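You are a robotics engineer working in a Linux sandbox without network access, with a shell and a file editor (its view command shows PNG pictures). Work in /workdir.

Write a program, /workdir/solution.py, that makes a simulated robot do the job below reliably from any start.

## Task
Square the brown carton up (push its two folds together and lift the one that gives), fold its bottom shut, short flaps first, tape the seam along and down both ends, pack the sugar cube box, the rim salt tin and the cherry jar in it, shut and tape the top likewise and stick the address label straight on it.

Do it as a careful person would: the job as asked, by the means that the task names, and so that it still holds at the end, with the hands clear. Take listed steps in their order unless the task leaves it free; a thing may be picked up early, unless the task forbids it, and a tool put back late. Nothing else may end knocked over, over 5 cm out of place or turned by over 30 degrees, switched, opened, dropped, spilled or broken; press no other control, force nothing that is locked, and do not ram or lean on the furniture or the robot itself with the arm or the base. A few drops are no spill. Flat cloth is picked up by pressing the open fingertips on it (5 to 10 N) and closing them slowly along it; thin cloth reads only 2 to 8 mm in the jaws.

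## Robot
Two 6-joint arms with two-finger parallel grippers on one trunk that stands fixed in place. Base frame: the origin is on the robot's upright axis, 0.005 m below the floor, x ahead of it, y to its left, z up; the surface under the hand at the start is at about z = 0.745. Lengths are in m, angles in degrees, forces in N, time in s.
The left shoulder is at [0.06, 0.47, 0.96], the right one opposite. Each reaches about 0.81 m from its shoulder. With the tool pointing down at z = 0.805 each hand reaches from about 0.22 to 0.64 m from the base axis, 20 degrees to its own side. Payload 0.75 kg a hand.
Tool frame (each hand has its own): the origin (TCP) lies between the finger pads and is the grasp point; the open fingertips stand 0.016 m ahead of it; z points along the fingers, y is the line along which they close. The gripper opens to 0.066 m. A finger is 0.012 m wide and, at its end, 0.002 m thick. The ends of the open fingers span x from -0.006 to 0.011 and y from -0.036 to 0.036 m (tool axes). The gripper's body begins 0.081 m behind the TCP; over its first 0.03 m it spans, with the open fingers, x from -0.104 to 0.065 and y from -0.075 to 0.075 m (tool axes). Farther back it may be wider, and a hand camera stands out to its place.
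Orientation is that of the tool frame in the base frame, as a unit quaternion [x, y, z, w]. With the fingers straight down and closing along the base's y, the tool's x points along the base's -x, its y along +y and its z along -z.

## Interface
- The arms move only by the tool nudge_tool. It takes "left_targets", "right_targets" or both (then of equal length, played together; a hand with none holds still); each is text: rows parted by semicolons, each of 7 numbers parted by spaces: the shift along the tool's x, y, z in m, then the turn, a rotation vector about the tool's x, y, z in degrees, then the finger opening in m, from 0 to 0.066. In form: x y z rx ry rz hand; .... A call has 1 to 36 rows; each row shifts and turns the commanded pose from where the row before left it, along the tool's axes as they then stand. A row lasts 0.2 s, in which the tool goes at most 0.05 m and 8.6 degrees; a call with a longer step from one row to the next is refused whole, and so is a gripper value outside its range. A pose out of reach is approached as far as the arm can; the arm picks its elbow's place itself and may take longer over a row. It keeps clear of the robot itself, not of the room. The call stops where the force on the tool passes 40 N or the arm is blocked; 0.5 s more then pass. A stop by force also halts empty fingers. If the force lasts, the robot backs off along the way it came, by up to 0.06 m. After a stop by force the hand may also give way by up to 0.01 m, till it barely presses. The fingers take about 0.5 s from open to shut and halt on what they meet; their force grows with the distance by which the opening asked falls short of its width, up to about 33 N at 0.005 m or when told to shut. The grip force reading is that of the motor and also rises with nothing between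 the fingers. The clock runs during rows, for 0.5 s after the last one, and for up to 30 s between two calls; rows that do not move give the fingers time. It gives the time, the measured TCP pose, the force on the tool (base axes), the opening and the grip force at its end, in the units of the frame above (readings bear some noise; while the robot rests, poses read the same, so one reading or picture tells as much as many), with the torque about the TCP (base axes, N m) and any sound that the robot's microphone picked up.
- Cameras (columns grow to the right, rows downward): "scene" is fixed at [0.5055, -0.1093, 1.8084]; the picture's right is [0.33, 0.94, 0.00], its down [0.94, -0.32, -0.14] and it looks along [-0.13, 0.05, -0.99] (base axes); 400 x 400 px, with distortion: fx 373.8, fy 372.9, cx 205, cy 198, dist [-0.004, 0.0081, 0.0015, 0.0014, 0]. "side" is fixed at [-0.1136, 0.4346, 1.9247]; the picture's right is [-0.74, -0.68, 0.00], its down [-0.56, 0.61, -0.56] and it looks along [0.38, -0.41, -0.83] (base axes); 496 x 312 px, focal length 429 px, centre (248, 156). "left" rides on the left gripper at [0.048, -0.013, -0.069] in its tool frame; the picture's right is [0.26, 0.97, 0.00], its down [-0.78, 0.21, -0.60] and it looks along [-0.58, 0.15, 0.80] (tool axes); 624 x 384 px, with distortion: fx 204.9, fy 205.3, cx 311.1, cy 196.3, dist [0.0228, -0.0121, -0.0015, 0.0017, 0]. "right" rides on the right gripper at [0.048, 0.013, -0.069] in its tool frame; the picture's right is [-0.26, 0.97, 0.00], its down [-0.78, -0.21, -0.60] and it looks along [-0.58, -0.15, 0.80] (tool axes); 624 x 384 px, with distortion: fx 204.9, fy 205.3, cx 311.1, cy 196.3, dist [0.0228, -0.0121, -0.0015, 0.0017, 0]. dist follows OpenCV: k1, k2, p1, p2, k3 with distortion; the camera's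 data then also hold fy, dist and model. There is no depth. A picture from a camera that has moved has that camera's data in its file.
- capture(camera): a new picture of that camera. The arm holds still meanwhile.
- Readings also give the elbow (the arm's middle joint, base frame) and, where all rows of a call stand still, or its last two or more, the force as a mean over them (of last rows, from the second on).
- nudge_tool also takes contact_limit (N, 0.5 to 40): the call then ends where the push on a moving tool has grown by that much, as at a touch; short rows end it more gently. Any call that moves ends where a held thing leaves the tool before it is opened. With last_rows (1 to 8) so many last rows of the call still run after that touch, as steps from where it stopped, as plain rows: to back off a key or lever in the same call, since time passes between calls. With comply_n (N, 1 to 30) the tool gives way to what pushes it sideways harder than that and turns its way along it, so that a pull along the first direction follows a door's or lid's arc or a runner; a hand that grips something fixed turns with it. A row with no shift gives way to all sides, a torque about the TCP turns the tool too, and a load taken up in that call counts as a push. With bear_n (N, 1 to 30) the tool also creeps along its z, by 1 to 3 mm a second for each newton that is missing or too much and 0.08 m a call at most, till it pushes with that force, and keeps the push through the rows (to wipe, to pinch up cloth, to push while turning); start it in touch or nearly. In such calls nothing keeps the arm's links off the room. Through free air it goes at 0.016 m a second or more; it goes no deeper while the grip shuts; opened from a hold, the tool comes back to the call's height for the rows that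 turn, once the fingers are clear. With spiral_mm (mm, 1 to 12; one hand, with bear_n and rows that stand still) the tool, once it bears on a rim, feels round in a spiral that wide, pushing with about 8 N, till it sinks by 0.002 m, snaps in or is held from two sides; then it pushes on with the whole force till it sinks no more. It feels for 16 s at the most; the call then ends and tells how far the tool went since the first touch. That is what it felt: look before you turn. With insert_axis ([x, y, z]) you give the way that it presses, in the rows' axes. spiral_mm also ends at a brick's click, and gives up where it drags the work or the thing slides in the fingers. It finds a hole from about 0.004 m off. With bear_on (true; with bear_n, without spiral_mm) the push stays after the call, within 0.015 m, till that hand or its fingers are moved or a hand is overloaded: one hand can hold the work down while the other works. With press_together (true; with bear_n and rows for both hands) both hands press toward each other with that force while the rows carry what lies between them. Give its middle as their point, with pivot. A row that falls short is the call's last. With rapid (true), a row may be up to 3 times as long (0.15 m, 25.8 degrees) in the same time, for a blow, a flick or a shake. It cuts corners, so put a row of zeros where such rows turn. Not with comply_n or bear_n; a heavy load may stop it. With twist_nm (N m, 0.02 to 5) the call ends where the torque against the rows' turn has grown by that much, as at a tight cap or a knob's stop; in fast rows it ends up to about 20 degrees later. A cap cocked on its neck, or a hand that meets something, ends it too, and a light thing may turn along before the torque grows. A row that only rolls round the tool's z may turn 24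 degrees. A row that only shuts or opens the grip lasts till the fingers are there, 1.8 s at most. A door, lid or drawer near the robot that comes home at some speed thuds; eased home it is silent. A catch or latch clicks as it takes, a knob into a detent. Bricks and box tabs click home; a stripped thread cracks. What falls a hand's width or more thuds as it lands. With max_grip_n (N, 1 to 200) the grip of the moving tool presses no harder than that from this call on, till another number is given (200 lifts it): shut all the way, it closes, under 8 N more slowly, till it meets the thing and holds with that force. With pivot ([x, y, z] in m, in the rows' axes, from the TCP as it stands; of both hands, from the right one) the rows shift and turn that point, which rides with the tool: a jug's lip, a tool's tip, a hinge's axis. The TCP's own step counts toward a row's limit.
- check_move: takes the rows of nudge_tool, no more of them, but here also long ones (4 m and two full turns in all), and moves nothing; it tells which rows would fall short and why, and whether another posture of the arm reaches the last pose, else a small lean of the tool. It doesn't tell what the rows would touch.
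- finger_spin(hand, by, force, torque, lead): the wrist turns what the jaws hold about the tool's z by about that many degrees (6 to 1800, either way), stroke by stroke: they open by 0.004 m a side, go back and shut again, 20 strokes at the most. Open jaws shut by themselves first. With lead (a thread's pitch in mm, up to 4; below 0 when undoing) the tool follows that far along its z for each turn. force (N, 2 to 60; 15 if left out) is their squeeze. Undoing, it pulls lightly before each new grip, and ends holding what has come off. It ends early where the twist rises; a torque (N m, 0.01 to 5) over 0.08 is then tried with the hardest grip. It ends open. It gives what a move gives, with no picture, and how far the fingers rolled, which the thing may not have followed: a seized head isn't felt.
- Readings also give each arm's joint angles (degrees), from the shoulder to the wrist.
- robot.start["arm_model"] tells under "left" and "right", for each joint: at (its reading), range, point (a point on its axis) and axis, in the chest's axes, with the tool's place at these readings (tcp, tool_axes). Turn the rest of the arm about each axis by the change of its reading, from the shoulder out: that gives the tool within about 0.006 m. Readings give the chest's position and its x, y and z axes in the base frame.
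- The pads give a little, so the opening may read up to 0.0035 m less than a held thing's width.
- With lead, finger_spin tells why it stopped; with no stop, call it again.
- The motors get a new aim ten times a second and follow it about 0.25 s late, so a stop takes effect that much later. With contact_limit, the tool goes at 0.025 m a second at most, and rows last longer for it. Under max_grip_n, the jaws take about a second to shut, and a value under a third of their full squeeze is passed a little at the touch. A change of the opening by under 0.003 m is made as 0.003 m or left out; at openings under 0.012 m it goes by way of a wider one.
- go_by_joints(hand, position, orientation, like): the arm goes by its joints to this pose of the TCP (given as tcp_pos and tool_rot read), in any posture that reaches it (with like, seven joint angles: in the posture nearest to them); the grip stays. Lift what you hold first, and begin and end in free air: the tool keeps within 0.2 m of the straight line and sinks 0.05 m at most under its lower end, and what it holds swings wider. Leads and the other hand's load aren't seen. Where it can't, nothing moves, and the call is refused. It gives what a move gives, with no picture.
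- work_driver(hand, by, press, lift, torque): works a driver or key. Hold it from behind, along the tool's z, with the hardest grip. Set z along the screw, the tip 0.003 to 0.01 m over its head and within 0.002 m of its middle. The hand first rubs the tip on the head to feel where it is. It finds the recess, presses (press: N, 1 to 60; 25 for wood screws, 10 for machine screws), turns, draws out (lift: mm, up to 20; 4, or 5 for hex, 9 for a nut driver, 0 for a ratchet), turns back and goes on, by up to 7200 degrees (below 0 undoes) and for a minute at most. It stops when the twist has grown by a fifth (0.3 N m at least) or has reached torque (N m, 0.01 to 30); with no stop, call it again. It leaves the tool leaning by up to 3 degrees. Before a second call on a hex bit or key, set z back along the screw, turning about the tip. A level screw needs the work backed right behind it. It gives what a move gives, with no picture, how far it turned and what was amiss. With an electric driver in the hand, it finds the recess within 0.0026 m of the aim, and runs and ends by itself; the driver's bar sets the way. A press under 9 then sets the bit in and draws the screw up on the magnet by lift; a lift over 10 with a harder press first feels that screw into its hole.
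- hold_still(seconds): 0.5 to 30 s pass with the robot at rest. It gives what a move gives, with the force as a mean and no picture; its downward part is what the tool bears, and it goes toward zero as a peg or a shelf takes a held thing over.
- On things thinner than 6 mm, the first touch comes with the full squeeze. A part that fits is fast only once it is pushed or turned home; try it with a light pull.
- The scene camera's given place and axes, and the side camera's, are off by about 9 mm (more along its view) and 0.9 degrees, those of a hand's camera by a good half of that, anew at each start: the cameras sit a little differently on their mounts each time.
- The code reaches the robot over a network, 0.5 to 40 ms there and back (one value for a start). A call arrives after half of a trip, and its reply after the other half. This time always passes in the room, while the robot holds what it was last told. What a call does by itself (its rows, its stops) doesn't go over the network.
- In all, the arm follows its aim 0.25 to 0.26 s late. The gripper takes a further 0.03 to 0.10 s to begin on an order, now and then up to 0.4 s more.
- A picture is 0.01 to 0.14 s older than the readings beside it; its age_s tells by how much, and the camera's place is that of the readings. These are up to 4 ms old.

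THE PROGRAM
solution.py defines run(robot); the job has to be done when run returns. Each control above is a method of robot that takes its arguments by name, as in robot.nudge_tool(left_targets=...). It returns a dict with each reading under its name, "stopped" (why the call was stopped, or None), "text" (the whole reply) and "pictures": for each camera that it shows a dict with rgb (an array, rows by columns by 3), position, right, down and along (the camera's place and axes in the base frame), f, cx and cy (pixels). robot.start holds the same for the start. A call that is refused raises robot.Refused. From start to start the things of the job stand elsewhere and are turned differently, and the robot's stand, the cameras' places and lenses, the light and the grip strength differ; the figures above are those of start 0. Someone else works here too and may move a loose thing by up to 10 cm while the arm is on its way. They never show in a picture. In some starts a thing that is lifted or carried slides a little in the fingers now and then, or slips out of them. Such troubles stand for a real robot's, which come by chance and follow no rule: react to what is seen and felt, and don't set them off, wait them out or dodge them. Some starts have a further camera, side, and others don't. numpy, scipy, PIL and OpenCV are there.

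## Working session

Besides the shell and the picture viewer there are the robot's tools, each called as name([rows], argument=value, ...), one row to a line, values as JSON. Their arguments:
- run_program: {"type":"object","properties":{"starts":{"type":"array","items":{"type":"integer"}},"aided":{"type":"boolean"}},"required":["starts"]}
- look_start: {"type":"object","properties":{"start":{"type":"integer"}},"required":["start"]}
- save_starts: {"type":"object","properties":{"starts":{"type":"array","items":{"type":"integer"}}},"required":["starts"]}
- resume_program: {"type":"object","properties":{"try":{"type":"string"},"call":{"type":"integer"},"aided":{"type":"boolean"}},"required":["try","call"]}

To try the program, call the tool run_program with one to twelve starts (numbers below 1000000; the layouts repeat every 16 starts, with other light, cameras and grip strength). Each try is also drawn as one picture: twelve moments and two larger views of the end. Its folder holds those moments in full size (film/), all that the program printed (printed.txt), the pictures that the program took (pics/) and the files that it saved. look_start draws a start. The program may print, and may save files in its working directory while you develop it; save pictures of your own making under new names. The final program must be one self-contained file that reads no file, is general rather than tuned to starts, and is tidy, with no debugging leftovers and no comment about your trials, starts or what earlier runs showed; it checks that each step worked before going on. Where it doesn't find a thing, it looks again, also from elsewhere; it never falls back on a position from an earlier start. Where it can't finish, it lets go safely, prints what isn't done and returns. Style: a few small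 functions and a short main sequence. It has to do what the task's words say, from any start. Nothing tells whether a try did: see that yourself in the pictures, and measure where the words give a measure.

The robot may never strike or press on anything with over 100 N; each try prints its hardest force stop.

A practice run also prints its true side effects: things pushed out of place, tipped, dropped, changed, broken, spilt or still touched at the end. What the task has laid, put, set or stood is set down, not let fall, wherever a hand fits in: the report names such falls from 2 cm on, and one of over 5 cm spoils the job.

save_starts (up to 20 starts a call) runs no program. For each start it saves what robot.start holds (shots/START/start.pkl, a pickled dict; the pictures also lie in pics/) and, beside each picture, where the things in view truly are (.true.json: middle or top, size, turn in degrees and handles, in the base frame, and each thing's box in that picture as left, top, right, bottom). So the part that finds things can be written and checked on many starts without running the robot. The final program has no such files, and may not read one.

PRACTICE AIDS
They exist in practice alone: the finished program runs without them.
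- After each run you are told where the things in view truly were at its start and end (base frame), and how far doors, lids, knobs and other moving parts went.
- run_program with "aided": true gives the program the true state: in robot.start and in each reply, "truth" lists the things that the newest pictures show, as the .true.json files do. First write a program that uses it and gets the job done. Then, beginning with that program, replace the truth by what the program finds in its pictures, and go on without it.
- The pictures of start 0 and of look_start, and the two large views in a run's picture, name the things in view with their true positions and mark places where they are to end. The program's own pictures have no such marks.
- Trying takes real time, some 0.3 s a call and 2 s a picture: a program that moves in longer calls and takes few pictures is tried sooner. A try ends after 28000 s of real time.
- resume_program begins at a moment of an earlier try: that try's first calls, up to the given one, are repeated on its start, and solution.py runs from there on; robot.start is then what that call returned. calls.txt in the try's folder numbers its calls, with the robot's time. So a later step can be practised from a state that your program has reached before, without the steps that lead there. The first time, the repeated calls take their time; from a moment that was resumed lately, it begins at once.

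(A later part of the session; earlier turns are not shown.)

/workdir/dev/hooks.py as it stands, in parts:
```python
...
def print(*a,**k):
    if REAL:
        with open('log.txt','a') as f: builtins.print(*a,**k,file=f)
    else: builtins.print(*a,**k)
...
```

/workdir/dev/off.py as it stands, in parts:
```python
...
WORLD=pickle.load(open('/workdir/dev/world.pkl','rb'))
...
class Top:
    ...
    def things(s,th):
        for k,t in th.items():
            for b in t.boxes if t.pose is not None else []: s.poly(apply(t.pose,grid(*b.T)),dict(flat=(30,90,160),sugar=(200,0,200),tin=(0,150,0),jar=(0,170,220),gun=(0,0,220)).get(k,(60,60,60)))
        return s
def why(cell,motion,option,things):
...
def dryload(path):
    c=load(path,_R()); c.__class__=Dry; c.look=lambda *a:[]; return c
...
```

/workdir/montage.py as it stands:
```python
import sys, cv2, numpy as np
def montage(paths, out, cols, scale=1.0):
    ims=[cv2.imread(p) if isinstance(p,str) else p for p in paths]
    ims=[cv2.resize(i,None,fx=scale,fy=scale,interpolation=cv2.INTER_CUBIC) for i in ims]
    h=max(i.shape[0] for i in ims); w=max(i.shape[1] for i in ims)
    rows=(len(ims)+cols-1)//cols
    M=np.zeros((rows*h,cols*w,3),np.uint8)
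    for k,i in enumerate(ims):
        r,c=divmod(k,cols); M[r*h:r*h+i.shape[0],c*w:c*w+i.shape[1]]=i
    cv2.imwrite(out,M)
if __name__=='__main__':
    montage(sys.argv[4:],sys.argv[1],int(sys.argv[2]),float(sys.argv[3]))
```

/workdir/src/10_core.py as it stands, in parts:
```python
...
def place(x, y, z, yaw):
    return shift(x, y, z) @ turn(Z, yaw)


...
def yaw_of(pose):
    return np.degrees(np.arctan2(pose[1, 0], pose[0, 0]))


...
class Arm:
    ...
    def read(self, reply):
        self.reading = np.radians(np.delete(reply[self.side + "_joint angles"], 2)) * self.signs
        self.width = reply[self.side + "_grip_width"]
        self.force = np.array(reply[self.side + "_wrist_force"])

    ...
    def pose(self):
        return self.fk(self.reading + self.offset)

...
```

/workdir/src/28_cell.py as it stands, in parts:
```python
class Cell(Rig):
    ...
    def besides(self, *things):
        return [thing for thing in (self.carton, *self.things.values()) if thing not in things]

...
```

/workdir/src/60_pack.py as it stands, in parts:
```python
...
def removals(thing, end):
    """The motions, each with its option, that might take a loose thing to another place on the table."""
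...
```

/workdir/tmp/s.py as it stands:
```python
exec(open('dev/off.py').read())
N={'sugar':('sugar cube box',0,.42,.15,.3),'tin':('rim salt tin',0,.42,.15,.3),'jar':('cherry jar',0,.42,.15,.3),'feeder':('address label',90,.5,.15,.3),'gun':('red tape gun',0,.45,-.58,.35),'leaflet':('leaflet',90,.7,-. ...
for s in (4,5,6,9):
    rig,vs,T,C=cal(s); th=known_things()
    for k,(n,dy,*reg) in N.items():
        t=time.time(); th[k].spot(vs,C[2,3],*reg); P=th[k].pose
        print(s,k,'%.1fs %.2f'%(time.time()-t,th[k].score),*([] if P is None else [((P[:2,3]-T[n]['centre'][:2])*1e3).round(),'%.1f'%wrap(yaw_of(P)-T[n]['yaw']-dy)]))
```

```bash
cd /workdir; cat src/22_things.py src/25_eyes.py src/28_cell.py src/30_plan.py
```

```text
# ---------------------------------------------------------------- the things of the job

LONG, WIDE, SHUT, UNFOLDED = 0.124, 0.089, 0.0585, 0.142
FLAT = np.array([(side * x, y, z) for side in (-1, 1) for x, y, z in (
    (0.141, 0.118, 0), (0.141, 0.118, 0.004), (0.137, 0.118, 0.007), (0.141, -0.052, 0.012),
    (0.141, -0.288, 0.013), (0.137, -0.288, 0.007), (0.141, -0.119, 0))])


class Thing:
    """Something on the table: its looks, the boxes that hold it, and its level pose once that is known."""

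    def __init__(self, name, marks, boxes, pitch, yaws=ROUND):
        self.name, self.marks, self.boxes, self.pitch, self.yaws = name, marks, np.array(boxes), pitch, np.array(yaws)
        self.pose, self.round = None, yaws is ROUND

    @cached_property
    def points(self):
        return np.vstack([grid(*(np.linspace(low, high, 2 + int((high - low) / 0.05)) for low, high in box.T))
                          for box in self.boxes])

    def at(self, pose):
        """The same thing, imagined elsewhere."""
        other = copy.copy(self)
        other.pose = pose
        return other

    def grown(self):
        return Thing(self.name, None, self.boxes + [[-0.008], [0.008]], None).at(self.pose)

    def spot(self, views, near, reach, yaw=None):
        """How surely the thing is found within some reach of a point of the table, and near a yaw if one is given."""
        steps, yaws = span(reach, self.pitch), self.yaws if yaw is None or self.round else yaw + span(20, 10)
        pose, score = search(views, self.marks, near[2], near[0] + steps, near[1] + steps, yaws)
        if score > 0.3:
            self.pose = pose
        return score * (score > 0.3)


class Tippable(Thing):
    """A round thing that may have fallen on its side. Its own x then points to its top."""

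    def __init__(self, upright, fallen):
        vars(self).update(vars(upright), upright=upright, fallen=fallen)

    def spot(self, views, near, reach, yaw=None):
        if yaw is not None:
            return super().spot(views, near, reach, yaw)
        standing = self.upright.spot(views, near, reach)
        lying = 0 if standing > 0.6 else self.fallen.spot(views, near, reach)
        if standing or lying:
            vars(self).update(vars(self.fallen if lying > standing else self.upright))
        return max(standing, lying)


class Carton(Thing):
    """The squared carton. In its own frame x runs along the seams and z toward the flaps that are next to shut;
    its ends lie `below` and `above` its middle, and it is rolled about x."""

    def __init__(self, pose, roll, below, above):
        self.roll, self.ends, self.skew = roll, (below, above), 0.0
        own = np.r_[grid((-LONG, LONG), (-0.084, 0.084), (0.004 - below, above - 0.004)),
                    grid((-0.119, 0.119), (-WIDE, WIDE), (-below, above))]
        self.stance = shift(z=-apply(turn(X, roll), own)[:, 2].min()) @ turn(X, roll)
        self.corners, self.shear = apply(self.stance, own), np.outer(own[:, 1], X)
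        super().__init__("carton", None, [[self.corners.min(0), self.corners.max(0)]], None)
        self.pose = pose

    @property
    def frame(self):
        return self.pose @ self.stance


def known_things():
    rows = {0.225: (-0.14, -0.043, 0.055, 0.153), 0.135: (-0.143, -0.045, 0.055), 0.062: (-0.085, 0.103)}
    drawings = [(u, v, 0) for v, row in rows.items() for u in row]
    board = shift(-0.0965) @ turn(Y, -62) @ turn(Z, -90)
    text, seam = line(-0.027, 0.027, 0.0085, 0.034), line(-0.04, 0.04, -0.011, 0.034)
    handle = line(-0.145, -0.04, -0.019, 0.045)
    lid, glass = arc(0.0225, 0.026, 70)[:, ::-1] + 0.025 * Z, grid([-0.018, 0.012], [-0.013, 0.013], [0.028])
    things = {
        "flat": Thing("flat carton", [(*border(-0.142, 0.142, -0.29, 0.12, 0, gap), WARM, 0.25) for gap in (0.045, 0.02)],
                      [[(-0.142, -0.29, 0), (0.142, 0.12, 0.013)]], 0.02, range(-48, 49, 8)),
        "sugar": Thing("sugar cube box",
                       [(text, text + 0.011 * Y, RED, 0.12), (text, text - 0.011 * Y, RED, 0.12),
                        (seam + 0.007 * Y, seam, BRIGHT, 0.15), (seam - 0.008 * Y, seam, BRIGHT, 0.15),
                        (seam + 0.031 * Y, seam + 0.049 * Y, None, 0.12),
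                        (*border(-0.045, 0.045, -0.025, 0.025, 0.034, 0.003), None, 0.15)],
                       [[(-0.045, -0.025, 0), (0.045, 0.025, 0.034)]], 0.007, range(0, 360, 15)),
        "tin": Thing("rim salt tin",
                     [(arc(0.027, 0.017, 50), arc(0.045, 0, 80), GREEN, 0.25),
                      (arc(0.027, 0.017, 50), arc(0.005, 0.034, 50), GREEN, 0.25),
                      (arc(0.0265, 0.026, 65), arc(0.023, 0.034, 70), GREEN, 0.2),
                      (arc(0.026, 0.009, 65), arc(0.03, 0.001, 75), GREEN, 0.2),
                      (ring(0.024, 0.034), ring(0.029, 0.034), None, 0.2)],
                     [[(-0.027, -0.027, 0), (0.027, 0.027, 0.034)]], 0.008),
        "jar": Tippable(Thing("cherry jar",
                              [(ring(0.008, 0.06), ring(0.042, 0.06), YELLOW, 0.5),
                               (ring(0.016, 0.06), ring(0.034, 0.055), YELLOW, 0.5),
                               (ring(0.0205, 0.06), ring(0.0275, 0.056), YELLOW, 0.5)],
                              [[(-0.025, -0.025, 0), (0.025, 0.025, 0.06)]], 0.008),
                        Thing("cherry jar",
                              [(lid, lid - 0.035 * X, YELLOW, 0.5), (glass * (1, 3.5, 1), glass, BRIGHT, 0.2),
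                               (lid - 0.002 * X, lid - 0.006 * X, YELLOW, 0.3),
                               (*(grid([0.024, 0.028], [-y, y], [0.025]) for y in (0.019, 0.027)), YELLOW, 0.3),
                               (*(grid(span(0.018, 0.012) - 0.006, [-y, y], [0.025]) for y in (0.027, 0.02)), BRIGHT, 0.2)],
                              [[(-0.03, -0.025, 0), (0.03, 0.025, 0.05)]], 0.008, range(0, 360, 24))),
        "feeder": Thing("label feeder",
                        [(grid([-0.005, 0.02, 0.04], [-0.027, 0.027], [0.075]),
                          grid([-0.005, 0.02, 0.04], [-0.049, 0.049], [0.075]), BRIGHT, 0.8),
                         (grid([0.04], [-0.027, 0, 0.027], [0.075]), grid([0.071], [-0.045, 0, 0.045], [0.075]),
                          BRIGHT, 0.8),
                         (*border(-0.057, 0.057, -0.038, 0.038, 0.075, 0.003), BRIGHT, 0.7)],
                        [[(-0.033, -0.06, 0), (0.085, 0.06, 0.075)], [(-0.057, -0.038, 0.07), (0, 0.038, 0.075)]], 0.01,
                        range(-90, 91, 10)),
        "gun": Thing("tape gun",
                     [(ring(0.018, 0.054, 0.036, 0.008), ring(0.075, 0.054, 0.036, 0.008), RED, 0.35),
                      (np.r_[handle, handle], np.r_[handle - 0.035 * Y, handle + 0.035 * Y], RED, 0.35),
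                      (ring(0.033, 0.054, 0.036, 0.008), ring(0.042, 0.054, 0.036, 0.008), RED - YELLOW, 0.5),
                      (np.r_[handle - 0.007 * Y, handle + 0.007 * Y],
                       np.r_[handle - 0.015 * Y, handle + 0.015 * Y], None, 0.4)],
                     [[(-0.154, -0.03, 0), (-0.02, -0.008, 0.045)], [(-0.022, -0.047, 0), (0.088, 0.063, 0.058)],
                      [(0.07, -0.063, 0), (0.154, 0.01, 0.058)]], 0.015, range(-90, 91, 8)),
        "leaflet": Thing("leaflet", [(apply(board, drawings), apply(board @ shift(*off), drawings), WARM, 0.3)
                                     for off in ((-0.045, 0.04), (0.045, -0.045), (0.05, 0.03), (-0.05, -0.035))],
                         [[(-0.0965 + 0.0235 * i, -0.21, 0), (0.0965, 0.21, 0.0442 * (i + 1))] for i in range(6)], 0.02,
                         range(-40, 41, 8))}
    things["flat"].corners, things["flat"].shear = FLAT, 0 * FLAT
    return things


# ---------------------------------------------------------------- the survey

SURVEY = [((0.37, 0.12, 1.1, -90, 90, -60), (0.42, -0.34, 1.11, -40, 50, 30)),
          ((0.3, 0.06, 1.03, -30, 80, -30), (0.43, -0.46, 1.0, 0, 100, 90)),
          ((0.26, 0.21, 1.02, -50, 90, -60), (0.28, -0.28, 0.99, 20, 90, 30)),
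          ((0.27, 0.08, 1.03, -30, 30, 90), (0.31, -0.31, 1.0, 0, 60, -30)),
          ((0.39, 0.23, 1.09, -40, 100, 60), (0.41, -0.37, 0.99, -10, 30, -90)),
          ((0.26, 0.07, 0.96, -70, 80, 90), (0.44, -0.33, 1.06, 50, 100, -60)),
          ((0.43, 0.02, 0.97, -70, 50, 60), (0.28, -0.44, 1.0, 90, 30, 90)),
          ((0.38, 0.23, 0.98, -70, 50, -30), (0.26, -0.53, 1.06, 20, 50, 0))]
FINGER_CORNERS = np.array([(0.0067, -0.0339, 0.016), (0.0067, 0.0339, 0.016)])


def finger_corners(views):
    """The pixels at which a hand's camera shows the far corners of its open fingertips."""
    view = views[0]
    brightest = np.exp(np.max([view.tone[..., 0] for view in views], 0))
    hand = view.pose @ inverse(view.camera.seat)
    corners = []
    for corner in FINGER_CORNERS:
        expected, beyond = view.project(apply(hand, [corner, corner * (1.07, 0.99, 1.06)]))
        pixels = (expected + grid(np.arange(-36, 37), np.arange(-36, 37))).astype(int)
        values = brightest[pixels[:, 1], pixels[:, 0]]
        dark = pixels[values < np.percentile(values, [1, 80]) @ (0.6, 0.4)]
        ahead = dark @ unit(beyond - expected)
        corners.append(dark[ahead > ahead.max() - 1].mean(0))
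    return np.array(corners)


def calibrate(views, rough):
    """Learns the errors of all cameras and joints from the flat carton's outline. Gives its exact place."""
    albums = {view.camera: [other for other in views if other.camera is view.camera] for view in views}
    inside = apply(rough, grid(np.linspace(-0.11, 0.11, 12), np.linspace(-0.25, 0.08, 16), [0]))
    for camera, album in albums.items():
        tones = np.vstack([sample(view.tone, view.project(inside)) for view in album])
        camera.card = np.median(tones[tones @ WARM > 0.38], 0)
    seats = {camera: camera.seat for camera in albums}
    fingers = {album[0]: finger_corners(album) for camera, album in albums.items() if camera.arm}

    def body(numbers):
        for camera, errors in zip(albums, numbers[4:].reshape(-1, 12)):
            camera.seat = seats[camera] @ twist(errors[:6])
            if camera.arm:
                camera.arm.offset = errors[6:]
        for view in views:
            view.settle()
        return apply(rough @ place(*numbers[:4]), FLAT)

    def finger_misses():
        return 3 * np.ravel([view.project(apply(view.pose @ inverse(view.camera.seat), FINGER_CORNERS)) - pixels
                             for view, pixels in fingers.items()])

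    on_arm = (0.008, 0.008, 0.012, 0.012, 0.012, 0.012, 0.02, 0.012, 0.012, 0.06, 0.03, 0.03)
    fixed = (0.008, 0.008, 0.015, 0.02, 0.02, 0.02, 0, 0, 0, 0, 0, 0)
    spread = np.hstack([(0.1, 0.1, 0.005, 20)] + [on_arm if camera.arm else fixed for camera in albums])
    numbers, _ = fit_edges(views, body, spread, (36, 24, 14, 8, 5, 4), finger_misses)
    body(numbers)
    return rough @ place(*numbers[:4])


class Cell(Rig):
    """The robot with its cameras and what it knows of its table."""

    def __init__(self, robot):
        super().__init__(robot)
        self.cameras = {arm: Camera(arm.side if arm else "scene", robot.start, arm) for arm in (*self.arms, None)}
        self.things = known_things()
        self.carton = self.things.pop("flat")
        self.table = self.gun_home = self.views = None
        self.daring = 0.0

    def besides(self, *things):
        return [thing for thing in (self.carton, *self.things.values()) if thing not in things]

    def leave(self, room):
        """Tells a rehearsal of a margin."""

    def fill(self, points, radii=0.0):
        """Tells a rehearsal that something will pass through these points."""

    def avoid(self, arm, thing):
        """Tells a rehearsal that a hand should now be clear of a thing which it touches at other times."""

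    def stand(self, points):
        """Tells a rehearsal that these points need the table under them."""

    def holds(self, arm, low, high, name):
        require(low < arm.width < high, "the hand does not hold the " + name)

    def put_back(self, arm):
        """Sets a hand's load down where it was taken."""
        path = arm.climb(arm.taken, arm.fk(arm.taken)[2, 3] + 0.105)
        if apart(arm.aim, arm.fk(arm.taken))[0] > 0.12:
            self.descend({arm: path[-1]})
        self.swing({arm: arm.taken}, 0.6)
        arm.load = NO_LOAD
        self.jaws(arm, min(arm.width + 0.024, OPEN))
        self.play({arm: path})

    def let_go(self, *arms):
        """Frees hands after a step that went wrong, as far as they can move."""
        for arm in arms:
            arm.push = np.zeros(3)
            with contextlib.suppress(Failed):
                if arm.load is not NO_LOAD and not arm.lost_load:
                    self.put_back(arm)
                arm.load = NO_LOAD
                self.jaws(arm, max(arm.grip, 0.02))
                self.move({arm: [shift(z=0.01) @ arm.aim @ shift(z=-0.03)]})
            with contextlib.suppress(Failed):
                self.park(arm)

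    def feel(self, steps, count, give, free=np.inf):
        """Moves hands on by small steps until they lag by `give` more than in free air. Gives their lag in free air."""
        def lag():
            return sum(arm.lag @ unit(step) for arm, step in steps.items())

        for _ in range(count):
            if lag() > free + give:
                return free
            self.move({arm: [shift(*step) @ arm.aim] for arm, step in steps.items()})
            free = min(free, lag())
        raise Failed("the fingers met nothing")

    def touch_table(self, arm):
        """Corrects an arm's height by touching the table."""
        lever = np.linalg.norm((arm.aim[:3, 3] - arm.shoulder)[:2])
        self.feel({arm: -0.004 * lever * Z}, 20, 0.001 + 0.015 * lever ** 2)
        corners = apply(arm.pose, grid((-0.006, 0.006), (-arm.grip / 2, arm.grip / 2), [0.016]))
        error = corners[:, 2].min() - self.carton.pose[2, 3]
        require(error < 0.006, "the fingers do not get down to the table")
        arm.shoulder, arm.sent, arm.goal = arm.shoulder - error * Z, shift(z=-error) @ arm.sent, arm.reading

    def look(self, *arms):
        self.wait()
        return [self.cameras[arm].look(self.robot) for arm in arms]

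    def watch(self, arms, point, distance, swerve=0):
        """Turns empty hands toward a point from some distance."""
        self.rise(*arms)
        for arm in arms:
            arm.grip = OPEN
        self.enter({arm: [viewpoint(arm, point, distance, swerve)] for arm in arms})

    def find(self, thing, views, near, reach, arms):
        """Finds a thing in several views, and looks again from elsewhere while they do not show it."""
        swerves = [-25, 25, 0]
        while not (len(views) > 1 and thing.spot(views, near, reach)):
            require(swerves, "the %s is not to be seen" % thing.name)
            self.watch(arms, near, 0.36, swerves.pop())
            views += self.look(*arms, None)

    def confirm(self, arm, thing):
        """Takes a last look at a thing under the hand. Fails, after finding it anew, if it has been moved."""
        before, views = thing.pose, self.look(arm)
        seen = thing.spot(views, before[:3, 3], 0.06, yaw_of(before))
        if not seen or np.any(np.greater(apart(before, thing.pose), (0.018, 16))):
            self.find(thing, views, before[:3, 3], 0.2, [arm])
            raise Failed("the %s has been moved" % thing.name)

    def locate(self, *shapes, arms=None):
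        """Finds the carton near where it should be, in the first of these shapes unless another fits clearly better."""
        arms, views = arms or self.arms, []
        for swerve in (0, 25, -25):
            self.watch(arms, apply(shapes[0].pose, 0.06 * Z), 0.37, swerve)
            views += self.look(*arms, None)
            fits = [fit_carton(views, shape) for shape in shapes]
            best = np.argmax([hits * (0.87 if i else 1) for i, (*_, hits) in enumerate(fits)])
            if fits[best][2] > 25 * len(views):
                self.carton, self.views = shapes[best], views
                self.carton.pose, self.carton.skew, _ = fits[best]
                return self.carton
        raise Failed("the carton is not to be seen")

    def shows(self, marks):
        """Whether the carton had these marks on it when it was last located."""
        (x, y, z), steps = self.carton.frame[:3, 3], span(0.008, 0.004)
        return search(self.views, marks, z, x + steps, y + steps, [yaw_of(self.carton.pose)])[1] > 0.4


def viewpoint(arm, point, distance, swerve):
    """A pose within easy reach in which the hand points at a point."""
    bearing = np.degrees(np.arctan2(*(point - arm.shoulder)[1::-1])) + swerve
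    for dip in (62, 52, 72, 44, 82, 36, 92):
        pose = tool(point, bearing, dip) @ shift(0.12 * distance, 0, -distance)
        if any(arm.leeway([q]) > 0.01 and (arm.chain(q)[1][3] - arm.shoulder) @ heading(bearing) > 0.1
               for q in arm.postures(pose)):
            break
    return pose


def fit_carton(views, carton):
    """The carton's pose and skew in degrees as the views show it, and how many points of its outline agree."""
    poses = around(carton.pose, span(0.12, 0.015), span(0.12, 0.015), span(28, 7))
    corners, scores = np.array([apply(pose, carton.corners) for pose in poses]), np.zeros(len(poses))
    for view in views:
        mixes, _, normals = outline(view, corners[0])
        pixels = view.project(mixes @ corners)
        distances = np.linalg.norm(mixes @ corners[0] - view.pose[:3, 3], axis=1)
        for gap in (0.008, 0.02):
            step = normals * gap * view.camera.focal / distances[:, None]
            inner, outer = (sample(view.figure, pixels + side * step) for side in (-1, 1))
            scores += np.nansum(inner - outer, 1) + np.nansum(np.minimum(inner - 0.7, 0), 1)
    rough = poses[np.argmax(scores)]

    def body(numbers):
        x, y, yaw, skew = numbers
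        return apply(rough @ place(x, y, 0, yaw), carton.corners + np.radians(skew) * carton.shear)

    (x, y, yaw, skew), hits = fit_edges(views, body, np.array([0.02, 0.02, 8, 5]), (14, 8, 5, 4))
    return rough @ place(x, y, 0, yaw), skew, hits


def find_table(views, things):
    """An outline around the things that keeps well inside the table, which is paler than card and than the floor."""
    middles = np.array([thing.pose[:3, 3] for thing in things])
    xs, ys = (np.arange(row.min() - reach, row.max() + reach, 0.01) for row, reach in zip(middles.T, (0.25, 0.14)))
    spots = grid(xs, ys, middles[:1, 2]).reshape(len(xs), len(ys), 3)
    tones = np.array([sample(view.tone, view.project(spots)) - view.camera.card for view in views])
    brown, pale = tones @ WARM > -0.2, (tones @ WARM < -0.2) & (tones @ BRIGHT > 0)
    inside = cv2.erode((pale.sum(0) > 2 * brown.sum(0) + 1).astype(np.uint8), np.ones((5, 5))) > 0
    return cv2.convexHull(np.r_[spots[inside], middles][:, :2].astype(np.float32))


def survey(cell):
    """Looks over the whole table, calibrates the robot and finds everything."""
    for arm in cell.arms:
        cell.resync(arm)
    cell.rise(*cell.arms)
    views = []
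    for i, pair in enumerate(SURVEY):
        cell.swing({arm: arm.postures(tool(view[:3], *view[3:]))[0] for arm, view in zip(cell.arms, pair)})
        views += cell.look(*cell.arms, *[None] * (i % 6 == 1))
    flat = cell.carton
    cell.find(flat, views, np.array([0.38, -0.16, 0.74]), 0.24, cell.arms)
    flat.pose = calibrate(views, flat.pose)
    for name, thing in cell.things.items():
        x, y = {"gun": (0.45, -0.58), "leaflet": (0.7, -0.25)}.get(name, (0.45, 0.18))
        cell.find(thing, views, np.array([x, y, flat.pose[2, 3]]), 0.32, [cell.left if y > 0 else cell.right])
    cell.table, cell.gun_home = find_table(views, cell.besides()), cell.things["gun"].pose


# ---------------------------------------------------------------- planning

AMPLE = 0.015
ROBOT_BASE = [(-0.3, -0.8, 0.78), (0.186, 0.8, 0.846)]


class Rehearsal(Rig):
    """Goes through motions in thought and keeps the least room that they leave. Fails where that gets too small."""

    def __init__(self, cell, things, least):
        self.arms = self.left, self.right = [copy.copy(arm) for arm in cell.arms]
        self.cell, self.things, self.least, self.room = cell, things, least, AMPLE
        solids = [(np.eye(4), np.array(ROBOT_BASE))] + [(thing.pose, box) for thing in things for box in thing.boxes]
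        self.frames = np.array([inverse(pose @ shift(*box.mean(0))) for pose, box in solids])
        self.halves = np.array([np.diff(box, axis=0) / 2 for _, box in solids])

    def leave(self, room):
        self.room = min(self.room, room + self.cell.daring)
        require(self.room > self.least, "there is no room")

    def also(self, motion, options, things=None):
        """Counts the room that a separate motion has at best."""
        self.leave(rehearse(self.cell, motion, options, self.things if things is None else things, self.least)[1])

    def fill(self, points, radii=0.0):
        out = np.abs(points @ self.frames[:, :3, :3].transpose(0, 2, 1) + self.frames[:, None, :3, 3]) - self.halves
        self.leave(np.min(np.linalg.norm(np.maximum(out, 0), axis=2) + np.minimum(out.max(2), 0) - radii))

    def avoid(self, arm, thing):
        other, balls = Rehearsal(self.cell, [thing], self.least), arm.balls(arm.q)
        other.fill(balls[:, :3], balls[:, 3])
        self.leave(other.room)

    def stand(self, points):
        self.leave(min(cv2.pointPolygonTest(self.cell.table, (x, y), True) for x, y, _ in points) - 0.005)

    def look(self, *arms):
        return []

    def confirm(self, arm, thing):
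        pass

    def holds(self, arm, low, high, name):
        pass

    def feel(self, steps, count, give, free=None):
        self.move({arm: [shift(*count / 3 * step) @ arm.aim] for arm, step in steps.items()})

    def touch_table(self, arm):
        self.stand([arm.aim[:3, 3]])
        self.move({arm: [shift(z=-0.012) @ arm.aim]})

    def trace(self, routes, step, degrees):
        paths = super().trace(routes, 0.03, 12)
        self.leave(min(arm.leeway([arm.q, *path]) for arm, path in paths.items()))
        return paths

    def play(self, paths, **options):
        for arm, path in paths.items():
            balls = np.vstack([arm.balls(q) for q in path])
            self.fill(balls[:, :3], balls[:, 3])
            self.jump(arm, path[-1])
        left, right = (arm.balls(arm.q) for arm in self.arms)
        self.leave(0.005 + np.min(np.linalg.norm(left[:, None, :3] - right[:, :3], axis=2) - left[:, 3:] - right[:, 3]))

    def jump(self, arm, q):
        arm.goal = arm.reading = q - arm.offset
        return True

    def swing(self, goals, degrees=None):
        super().swing(goals, 15)


def rehearse(cell, motion, options, things, least=-0.004):
    """The best option for a motion among some things, and the room it leaves. The less room, the more are tried."""
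    best = None
    for i, option in enumerate(options):
        rehearsal = Rehearsal(cell, things, least)
        with contextlib.suppress(Failed):
            motion(rehearsal, *option)
            best, least = (option, rehearsal.room), rehearsal.room + 0.001
        if best and least >= 0.8 * AMPLE * 0.99 ** i:
            break
    if not best:
        raise Cramped("there is no room to " + motion.__name__.replace("_", " "))
    return best


def possible(cell, motion, options, things, least):
    try:
        return rehearse(cell, motion, options, things, least)[0]
    except Failed:
        return None


def choose(cell, motion, options, things, least=-0.004):
    return rehearse(cell, motion, options, things, least)[0]


def perform(cell, motion, options, things, least=-0.004):
    option = choose(cell, motion, options, things, least)
    motion(cell, *option)
    return option
```

```bash
cd /workdir; ls runs/142_start270/*.pkl | tail -12; cat lg.sh; cat dev/off.py | head -90; cat dev/rr.py
```

```text
runs/142_start270/loc595.pkl
runs/142_start270/loc82.pkl
runs/142_start270/pack_one450.pkl
runs/142_start270/pack_one497.pkl
runs/142_start270/place_for_taping234.pkl
runs/142_start270/shut268.pkl
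runs/142_start270/square_up139.pkl
runs/142_start270/stand_on_end172.pkl
runs/142_start270/survey37.pkl
runs/142_start270/tape340.pkl
runs/142_start270/turn_upright403.pkl
runs/142_start270/views.pkl
# lg.sh RUN from to : log between call numbers
cd /workdir; python3 - "$@" <<'P'
import sys,re,glob,os
r=glob.glob('runs/'+sys.argv[1].replace('_','_start'))[0]; a=int(sys.argv[2]) if len(sys.argv)>2 else 0; b=int(sys.argv[3]) if len(sys.argv)>3 else 99999; n=0
for l in open(r+'/log.txt'):
    m=re.search(r'(?:#|@ )(\d+)',l)
    if m: n=int(m[1])
    if not a<=n<=b or (os.environ.get('G') and not re.search(os.environ['G'],l)): continue
    l=re.sub(r' +',' ',l.strip()); l=re.sub(r'\b0\.','.',l).replace('[ ','[').replace('. ',' ').replace('.]',']').replace('carton(','(')
    l=re.sub(r'SAVED (\S+) @ \d+ (t \d+).*',r'=\1 \2',l); l=re.sub(r' \d+:(rip|snap)\S*','',l)
    if l: print(l[:int(os.environ.get('W',230))])
P
import os; os.environ["OMP_NUM_THREADS"]="1"; os.environ["OPENBLAS_NUM_THREADS"]="1"
import sys,pickle,glob
for f in sorted(glob.glob('/workdir/src/*.py'))+['/workdir/dev/hooks.py']: exec(compile(open(f).read(),f,'exec'))
sys.path.insert(0,'/workdir')
from montage import montage
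class _R:
    Refused=KeyError; n=0; T={}; H=[]
    def __init__(s,k=4): s.start=pickle.load(open('/workdir/shots/%d/start.pkl'%k,'rb'))
WORLD=pickle.load(open('/workdir/dev/world.pkl','rb'))
class Dry(Cell):
    def play(s,paths,**o):
        worst=1
        for i in range(max(map(len,paths.values()))):
            B=[]
            for a in s.arms:
                q=paths[a][min(i,len(paths[a])-1)] if a in paths else a.q; P=a.chain(q)[1]
                B.append(np.r_[a.balls(q),np.c_[np.linspace(P[3],P[2],8)[5:],[.035]*3],np.c_[np.linspace(P[0],P[2],6),[.035]*6]])
            worst=min(worst,(np.linalg.norm(B[0][:,None,:3]-B[1][:,:3],axis=2)-B[0][:,3:]-B[1][:,3]).min())
        if worst<.012: print('!ARMS %s %.0f'%([(x.name,x.lineno) for x in traceback.extract_stack() if x.name not in('play','move','<module>','rise','swing','enter','bear','jaws')][-1],worst*1e3),end='; ')
        for a,p in paths.items(): Dry.land(s,a,p[-1])
    def trace(s,routes,step,degrees):
        P=super().trace(routes,step,degrees)
        for a,p in P.items():
            q=np.degrees([a.q]+p); m=np.abs(q[:,4]).min()
            if m<3.5 and np.ptp(q[:,3])+50*(q[0,4]*q[-1,4]<0)>40: print('!SING %s %s q4 %d/%d/%d q3 %d/%d'%([(x.name,x.lineno) for x in traceback.extract_stack() if x.name not in('trace','move','<module>','bear','feel')][-1],a.side[0],q[0,4],m,q[-1,4],q[0,3],q[-1,3]),end='; ')
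        return P
    def look(s,*a): return []
    def shows(s,m): return 'not cell.shows' not in traceback.extract_stack()[-2].line
    def land(s,a,q): a.goal=a.reading=q-a.offset
    def jump(s,a,q): s.land(a,q); return True
    def wait(s): pass
    def confirm(s,*a): pass
    def find(s,t,v,near,r,arms): s.watch(arms,near,.36)
    def holds(s,*a): pass
    feel=Rehearsal.feel; touch_table=Rehearsal.touch_table
    def locate(s,*shapes,arms=None):
        s.watch(arms or s.arms,apply(shapes[0].pose,.06*Z),0.37); s.carton=shapes[0]
        if s.rng: s.carton.pose=s.carton.pose@place(*s.rng.normal(0,.003,2),0,s.rng.normal(0,1.5))
        return s.carton
    rng=None
def dry(k):
    seed,k=divmod(k,100); c=Dry(_R(k%16)); c.rng=seed and np.random.default_rng(seed*100+k); J=(lambda:place(*c.rng.normal(0,.004,2),0,0)) if seed else lambda:np.eye(4); G=J(); flat=c.carton; flat.pose=G@WORLD[k]['flat']
    for n,t in c.things.items(): t.pose=G@WORLD[k][n]
    c.table=pickle.load(open('/workdir/dev/tables.pkl','rb'))[k]; c.gun_home=c.things['gun'].pose
    return c
def views_of(run,cell,ns=None):
    f=open('/workdir/runs/%s/views.pkl'%run,'rb'); out=[]; cams={c.name:c for c in cell.cameras.values()}
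    while True:
        try: n,name,reading,pose,png=pickle.load(f)
        except EOFError: return out
        if ns is None or n in ns:
            rgb=cv2.imdecode(png,1); v=View(cams[name],rgb); v.rgb,v.reading,v.n=rgb,reading,n; v.pose=pose; out.append(v)
def rectify(v,T,xr,yr,res=.001):
    xs=np.arange(*xr,res); ys=np.arange(*yr,res)[::-1]; G=np.stack(np.meshgrid(xs,ys),-1); uv=v.project(apply(T,np.dstack([G,0*G[...,0]]))).astype(np.float32)
    im=cv2.remap(v.rgb[...,::-1].copy(),uv[...,0],uv[...,1],cv2.INTER_CUBIC)
    for x in np.arange(np.ceil(xr[0]/.02),xr[1]/.02):
        for y in np.arange(np.ceil(yr[0]/.02),yr[1]/.02): cv2.drawMarker(im,(int(round((x*.02-xr[0])/res)),int(round((ys[0]-y*.02)/res))),(255,0,0),cv2.MARKER_CROSS,11 if x==y==0 else 3)
    return im
def cropat(v,p,r,size=120,pts=None):
    u=v.project(np.array([p]))[0]; k=r*v.camera.focal[0]/np.linalg.norm(p-v.pose[:3,3])*(1+.5*np.sum(((u-v.camera.centre)/v.camera.focal)**2)); s=size/2/k
    M=np.array([[s,0,size/2-s*u[0]],[0,s,size/2-s*u[1]]]); im=cv2.warpAffine(v.rgb[...,::-1].copy(),M,(size,size),flags=cv2.INTER_CUBIC)
    if pts is not None:
        for q in v.project(pts): cv2.circle(im,tuple((M@np.r_[q,1]).round().clip(-999,999).astype(int)),1,(255,0,0),-1)
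    return im
class Top:
    def __init__(s,k=240,txt=''):
        s.k=k; s.im=np.full((int(k*.95),int(k*1.3),3),255,np.uint8); s.poly(np.array([[0,-.65,0],[.18,-.65,0],[.18,.65,0],[0,.65,0]]),(150,150,150))
        for x in np.arange(0,1,.1):
            for y in np.arange(-.8,.5,.1): cv2.circle(s.im,tuple(s.px(np.array([[x,y]]))[0]),int(abs(y)<.01),(120,120,120),-1)
        for y in (-.47,.47): cv2.circle(s.im,tuple(s.px(np.array([[.06,y]]))[0]),4,(0,0,0),-1)
        cv2.putText(s.im,txt,(2,12),0,.45,(0,0,0)); cv2.rectangle(s.im,(0,0),s.im.shape[1::-1],(0,0,0))
    def px(s,p): return np.c_[(.48-p[:,1])*s.k,(.95-p[:,0])*s.k].round().astype(np.int32)
    def poly(s,p,c): cv2.polylines(s.im,[cv2.convexHull(s.px(p))],True,c,1,cv2.LINE_AA)
    def things(s,th):
        for k,t in th.items():
            for b in t.boxes if t.pose is not None else []: s.poly(apply(t.pose,grid(*b.T)),dict(flat=(30,90,160),sugar=(200,0,200),tin=(0,150,0),jar=(0,170,220),gun=(0,0,220)).get(k,(60,60,60)))
        return s
def why(cell,motion,option,things):
    names=['base']+[t.name.split()[-1] for t in things for b in t.boxes]; worst={}
    class W(Rehearsal):
        def leave(s,room): s.k=getattr(s,'k','joint'); worst[s.k]=min(worst.get(s.k,1),room); s.k='joint'
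        def avoid(s,*a): s.k='avoid'; super().avoid(*a)
        def stand(s,p): s.k='table'; super().stand(p)
        def also(s,m,*a): s.k=m.__name__; super().also(m,*a)
        def fill(s,points,radii=0.):
            out=np.abs(points@s.frames[:,:3,:3].transpose(0,2,1)+s.frames[:,None,:3,3])-s.halves; d=np.linalg.norm(np.maximum(out,0),axis=2)+np.minimum(out.max(2),0)-radii
            for n,row in zip(names,d): j=row.argmin(); s.k=n+('/r%d'%(radii[j]*1e3) if np.ndim(radii) else '/box'); s.leave(row[j])
    try: motion(W(cell,things,-1),*option)
    except Failed as e: worst[str(e)]=-1
    return ' '.join('%s=%d'%(k,v*1e3) for k,v in sorted(worst.items(),key=lambda kv:kv[1]) if v<.011)
def _logged(f):
    def g(cell):
        try: f(cell)
        except Failed as e:
            print('\nFAILED',e,[x.name for x in traceback.extract_tb(e.__traceback__)][1:]); peek(cell); save(cell,'fail%d'%cell.robot.n); raise
        save(cell,'%s%d'%(f.__name__,cell.robot.n))
    return g
_names={f.__name__ for _,*fs in JOB for f in fs}|{'survey'}
for _n in _names: globals()[_n]=_logged(globals()[_n])
JOB=[(w,*[globals()[f.__name__] for f in fs]) for w,*fs in JOB]
_run=run
def run(robot):
    spy=Spy(robot); SPY[:]=[spy]; CAMS[:]=list(robot.start['pictures']); _run(spy)
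```

```bash
cd /workdir; ls runs/142_start270/fail*; W=200 sh lg.sh 142_270 400 560 | head -70
```

```text
runs/142_start270/fail524.pkl
runs/142_start270/fail542.pkl
runs/142_start270/fail560.pkl
runs/142_start270/fail578.pkl
runs/142_start270/fail596.pkl
#403 LOC (.365 -.135 -82) moved (.003 .007 2) skew 2 hits [210, 175] err [-4 -3 -86] yaw -.3 roll -180 tilt .0 th 92 fl 89 89 ? 90 | 0 0 0 1
shows .12
=turn_upright403 t 740
?move_good 0s no; ?move_good 1s no; plan move_it_away 8s room 5 [(.360 .120 0)]
plan remove 0s room 5 [move_good tin(.393 .072 0) (.360 .120 0) 0 0 75]
spot tin .64 (.391 .071 0) [3 -2]
#420 left tin [-2 3 -2] yaw -107 w 63.8 65.8
plan move_good 0s room 9 [tin(.360 .120 0) (.354 -.055 68) 1 30 53 .23]
spot tin .73 (.364 .120 0) [6 -3]
#441 left tin [4 2 -3] yaw -106 w 63.8 63.8
#450 LOC (.365 -.136 -82) moved (.000 -.000 -0) skew 2 hits [215] err [-4 -3 -2] yaw -.1 roll 180 tilt .0 th 92 fl 89 89 ? ? | 0 0 0 1
=pack_one450 t 840
?move_good 0s no; ?move_good 0s no; plan move_it_away 18s room 6 [(.330 .060 0)]
plan remove 1s room 7 [move_good jar(.473 .055 0) (.330 .060 -40) 0 270 75]
spot jar .86 (.474 .055 0) [3 -2]
#467 left jar [-5 -2 -2] yaw 162 w 60.1 63.8
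plan move_good 0s room 6 [jar(.330 .060 0) (.376 -.217 -82) 1 0 53 .23]
spot jar .88 (.328 .061 0) [3 -1]
#488 left jar [4 1 -3] yaw 121 w 60.1 60.2
#497 LOC (.365 -.136 -82) moved (.001 .000 1) skew 2 hits [204] err [-4 -3 -2] yaw -.4 roll -180 tilt -.0 th 92 fl 89 89 ? 90 | 0 0 0 1
=pack_one497 t 948
?move_good 0s no; ?stand_aside 0s no; ?work_on_the_carton 0s [(.380 -.255 -82) 1] room 6; plan slide 0s room 6 [(.365 -.136 -82) (.380 -.255 -82) 1 45 18]
#509 felt roll 180 th 92 l[-121 -29 -33 -104 -93 -34] f22 r[137 21 -29 120 85 -29] f20 lag 7
#511 felt roll 180 th 92 l[-121 -28 -33 -105 -91 -34] f21 r[136 21 -29 120 85 -29] f15 lag 7
#513 carried roll 180 th 92 l[-122 -28 -34 -105 -92 -35] f32 r[136 22 -30 119 86 -29] f11 lag 7
#523 LOC (.383 -.251 -84) moved (-.004 .004 -2) skew 3 hits [220] err [-3 -2 -2] yaw 1.0 roll -180 tilt .0 th 92 fl 89 89 ? 90 | 0 0 0 1
?stand_aside 0s [(.383 -.251 -84)] room 15; ?move_good 0s no; ?move_good 0s no; ?move_good 0s no;
FAILED there is no room to take a good ['pack_one', 'require']
#524 err [-3 -2 -2] yaw 1.0 roll -180 tilt .0 th 92 fl 89 89 ? 90 | 0 0 0 1
=fail524 t 996
#541 LOC (.383 -.250 -84) moved (-.000 -.000 0) skew 3 hits [219] err [-2 -2 -2] yaw .9 roll -180 tilt .0 th 92 fl 89 89 ? 90 | 0 0 0 1
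?move_good 0s no; ?stand_aside 0s [(.383 -.250 -84)] room 15; ?move_good 0s no; ?move_good 0s no; ?move_good 0s no;
FAILED there is no room to take a good ['pack_one', 'require']
#542 err [-2 -2 -2] yaw .9 roll -180 tilt .0 th 92 fl 89 89 ? 90 | 0 0 0 1
=fail542 t 1048
#559 LOC (.383 -.250 -84) moved (-.000 .000 -0) skew 4 hits [206] err [-2 -2 -2] yaw .9 roll -180 tilt .0 th 92 fl 89 89 ? 90 | 0 0 0 1
?move_good 0s no; ?stand_aside 0s [(.383 -.250 -84)] room 15; ?move_good 0s no; ?move_good 0s no; ?move_good 0s no;
FAILED there is no room to take a good ['pack_one', 'require']
#560 err [-2 -2 -2] yaw .9 roll -180 tilt .0 th 92 fl 89 89 ? 90 | 0 0 0 1
=fail560 t 1103
```

```bash
cd /workdir; sed -n 90,140p dev/off.py; cat src/45_flaps.py | sed -n 1,75p
```

```text
    return ' '.join('%s=%d'%(k,v*1e3) for k,v in sorted(worst.items(),key=lambda kv:kv[1]) if v<.011)
def choose(cell,motion,options,things,*a):
    t=time.time(); options,o2=itertools.tee(options)
    try: o=_choose(cell,motion,options,things,*a)
    except Failed: o=next(o2); print('NO',motion.__name__,fmt(o),why(cell,motion,o,things)); raise
    print('%s %.0fs'%(motion.__name__,time.time()-t),fmt(o).replace('carton',''),why(cell,motion,o,things),end='; '); return o

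def survey_of(run):
    k=int(run.split('start')[1]); c=Cell(_R(k))
    if run[:3]=='056':
        ds,T=pickle.load(open('/workdir/runs/%s/views.pkl'%run,'rb')); cams={a and a.side:k for a,k in c.cameras.items()}; vs=[]
        for d in ds: v=View(cams[d['arm']],d['rgb']); v.rgb=d['rgb']; v.reading=d.get('reading'); v.settle(); vs.append(v)
        return c,vs
    vs=views_of(run,c,range(38)); [v.settle() for v in vs]; return c,vs
def dryload(path):
    c=load(path,_R()); c.__class__=Dry; c.look=lambda *a:[]; return c
def upto(k,n,quiet=True):
    import io
    c=dry(k); fs=[f for _,*g in JOB for f in g]
    with contextlib.redirect_stdout(io.StringIO()):
        for f in fs[:n]: f(c)
    return c


# ---------------------------------------------------------------- folding the flaps

def on_flap(inward, angle, reach, along, gap):
    """A point a gap outside the flap that folds along `inward`, when that is folded by an angle."""
    cos, sin = np.cos(np.radians(angle)), np.sin(np.radians(angle))
    hinge = -inward * (0.122, 0.087, 0) + Z * (0.056 if inward[1] else 0.0515) + along * np.abs(np.cross(Z, inward))
    return hinge + reach * (sin * inward + cos * Z) + gap * (sin * Z - cos * inward)


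def crease_short_flaps(rig, frame, fold, roll):
    """Folds both short flaps in by an angle and lets them spring back. With a roll, the right hand pushes with a pad."""
    left, right = rig.arms
    left.grip, right.grip = OPEN, 0.05 if roll else 0.0

    def left_tips(angle, gap):
        return tips(on_flap(X, angle, 0.064, 0, gap + 0.003), 0, np.interp(angle, (0, 30, 70), (3, 21, 55)))

    def right_tips(angle, gap):
        side = 0.002 if roll else np.interp(angle, (0, 90), (0.012, 0.003))
        reach = np.interp(angle, (0, 60), (0.068, 0.061))
        return shift(-right.grip / 2) @ tips(on_flap(-X, angle, reach, 0, gap + side), 0, 90, roll)

    def routes(stages):
        return {left: [frame @ left_tips(*stage) for stage in stages],
                right: [frame @ right_tips(*stage) for stage in stages]}

    folding = routes([(0, 0.022), *((angle, 0) for angle in range(0, fold + 1, 10))])
    rig.enter(folding)
    rig.move(folding, step=0.008)
    rig.move(routes([(angle, 0) for angle in range(fold, fold // 3, -12)]), step=0.008)
    rig.move({left: [shift(z=0.01) @ left.aim @ shift(z=-0.06)], right: [shift(z=0.07) @ right.aim]}, step=0.02)


def press_front_flap(rig, frame, along):
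    """Presses the front flap down with the right hand, which begins at some place along it and ends clear of the left."""
    def press(angle, gap=0.002):
        reach, aside = np.interp(angle, (40, 70), (0.071, 0.062)), np.interp(angle, (70, 80), (along, 0.05))
        return frame @ tips(on_flap(Y, angle, reach, aside, gap), 90, np.interp(angle, (0, 60, 80, 90), (45, 60, 60, 80)))

    right, route = rig.right, [press(0, 0.04), *map(press, range(0, 91, 10))]
    right.grip = 0.03
    rig.enter({right: route}, frame[2, 3] + 0.19)
    rig.move({right: route})


def press_back_flap(rig, frame):
    """Presses the back flap down with the left hand, which stays astride the seam and relieves the right."""
    left = rig.left
    route = [frame @ tips(on_flap(-Y, angle, 0.065, -0.048, gap), -28, 40) @ shift(y=-0.034)
             for angle, gap in ((25, 0.03), *((angle, 0.004) for angle in range(30, 91, 10)))]
    left.grip = OPEN
    rig.enter({left: route}, frame[2, 3] + 0.19)
    rig.move({left: route})
    rig.bear(left, 8)
    rig.rise(rig.right)


def fold_long_flaps(rig, frame):
    """Folds the long flaps over the short ones, which the right hand holds down meanwhile."""
    left, right = rig.arms
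    pinch = [frame @ shift(x, 0.087, 0.056) @ turn(X, angle) @ tips([0, 0, 0.06], 0, 12)
             for x, angle in ((-0.17, 0), *((-0.09, angle) for angle in range(0, 71, 10)))]
    wedge = [frame @ shift(0.065, y, z) @ turn(X, 30) @ tips([0, 0, 0], 0, 51, -90) @ shift(y=0.019)
             for y, z in ((0.027, 0.19), (0.027, 0.047), (0.013, 0.097), (0.013, 0.19))]
    left.grip, right.grip = 0.05, 0.036
    rig.enter({left: pinch}, frame[2, 3] + 0.1)
    rig.move({left: pinch[1:2]})
    rig.jaws(left, 0)
    rig.holds(left, 0.0005, 0.008, "flap")
    rig.enter({right: wedge}, frame[2, 3] + 0.19)
    rig.move({right: wedge[1:2]})
    rig.move({left: pinch[1:6]}, step=0.008, degrees=4)
    rig.move({right: wedge[2:]})
```

```bash
cd /workdir; cat > tmp/a.py <<'E'
exec(open('dev/off.py').read())
c=dryload('142_start270/fail524')
for k,t in c.things.items(): print(k,np.round(t.pose[:3,3],3),round(yaw_of(t.pose)), ' world', np.round(WORLD[14][k][:3,3],3), round(yaw_of(WORLD[14][k])))
print(c.table.reshape(-1,2).round(2).tolist())
g=c.things['sugar']
end=place(.27,.12,g.pose[2,3],90)
res=[]
for o in removals(g,end):
    res.append((why(c,remove,o,c.besides(g)),o[0].__name__,o[3:]))
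for r in res:
    if r[2][0]==0: print(r)
E
python3 tmp/a.py
```

```text
sugar [ 0.652 -0.1    0.743] -138  world [0.24  0.155 0.736] -91
feeder [0.458 0.176 0.743] -2  world [0.451 0.179 0.736] -1
gun [ 0.402 -0.533  0.743] 7  world [ 0.344 -0.518  0.736] 9
leaflet [ 0.727 -0.202  0.743] 1  world [ 0.716 -0.164  0.736] -2
[[0.9700000286102295, 0.3100000023841858], [0.20999999344348907, 0.3100000023841858], [0.20999999344348907, -0.5299999713897705], [0.550000011920929, -0.6700000166893005], [0.9700000286102295, -0.6700000166893005]]
('the left arm does not reach=-1000', 'move_good', (0, 0, 90))
('the left arm does not reach=-1000', 'move_good', (0, 0, 90))
('the left arm does not reach=-1000', 'move_good', (0, 180, 90))
('the left arm does not reach=-1000', 'move_good', (0, 180, 90))
('the left arm does not reach=-1000', 'move_good', (0, 0, 75))
('the left arm does not reach=-1000', 'move_good', (0, 0, 75))
('the left arm does not reach=-1000', 'move_good', (0, 180, 75))
('the left arm does not reach=-1000', 'move_good', (0, 180, 75))
('the left arm does not reach=-1000', 'move_good', (0, 0, 62))
('the left arm does not reach=-1000', 'move_good', (0, 0, 62))
('the left arm does not reach=-1000', 'move_good', (0, 180, 62))
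('the left arm does not reach=-1000', 'move_good', (0, 180, 62))
('the left arm does not reach=-1000', 'drag_good', (0, 90, 90))
('the left arm does not reach=-1000', 'drag_good', (0, 270, 90))
('the left arm does not reach=-1000', 'drag_good', (0, 90, 83))
('the left arm does not reach=-1000', 'drag_good', (0, 270, 83))
```

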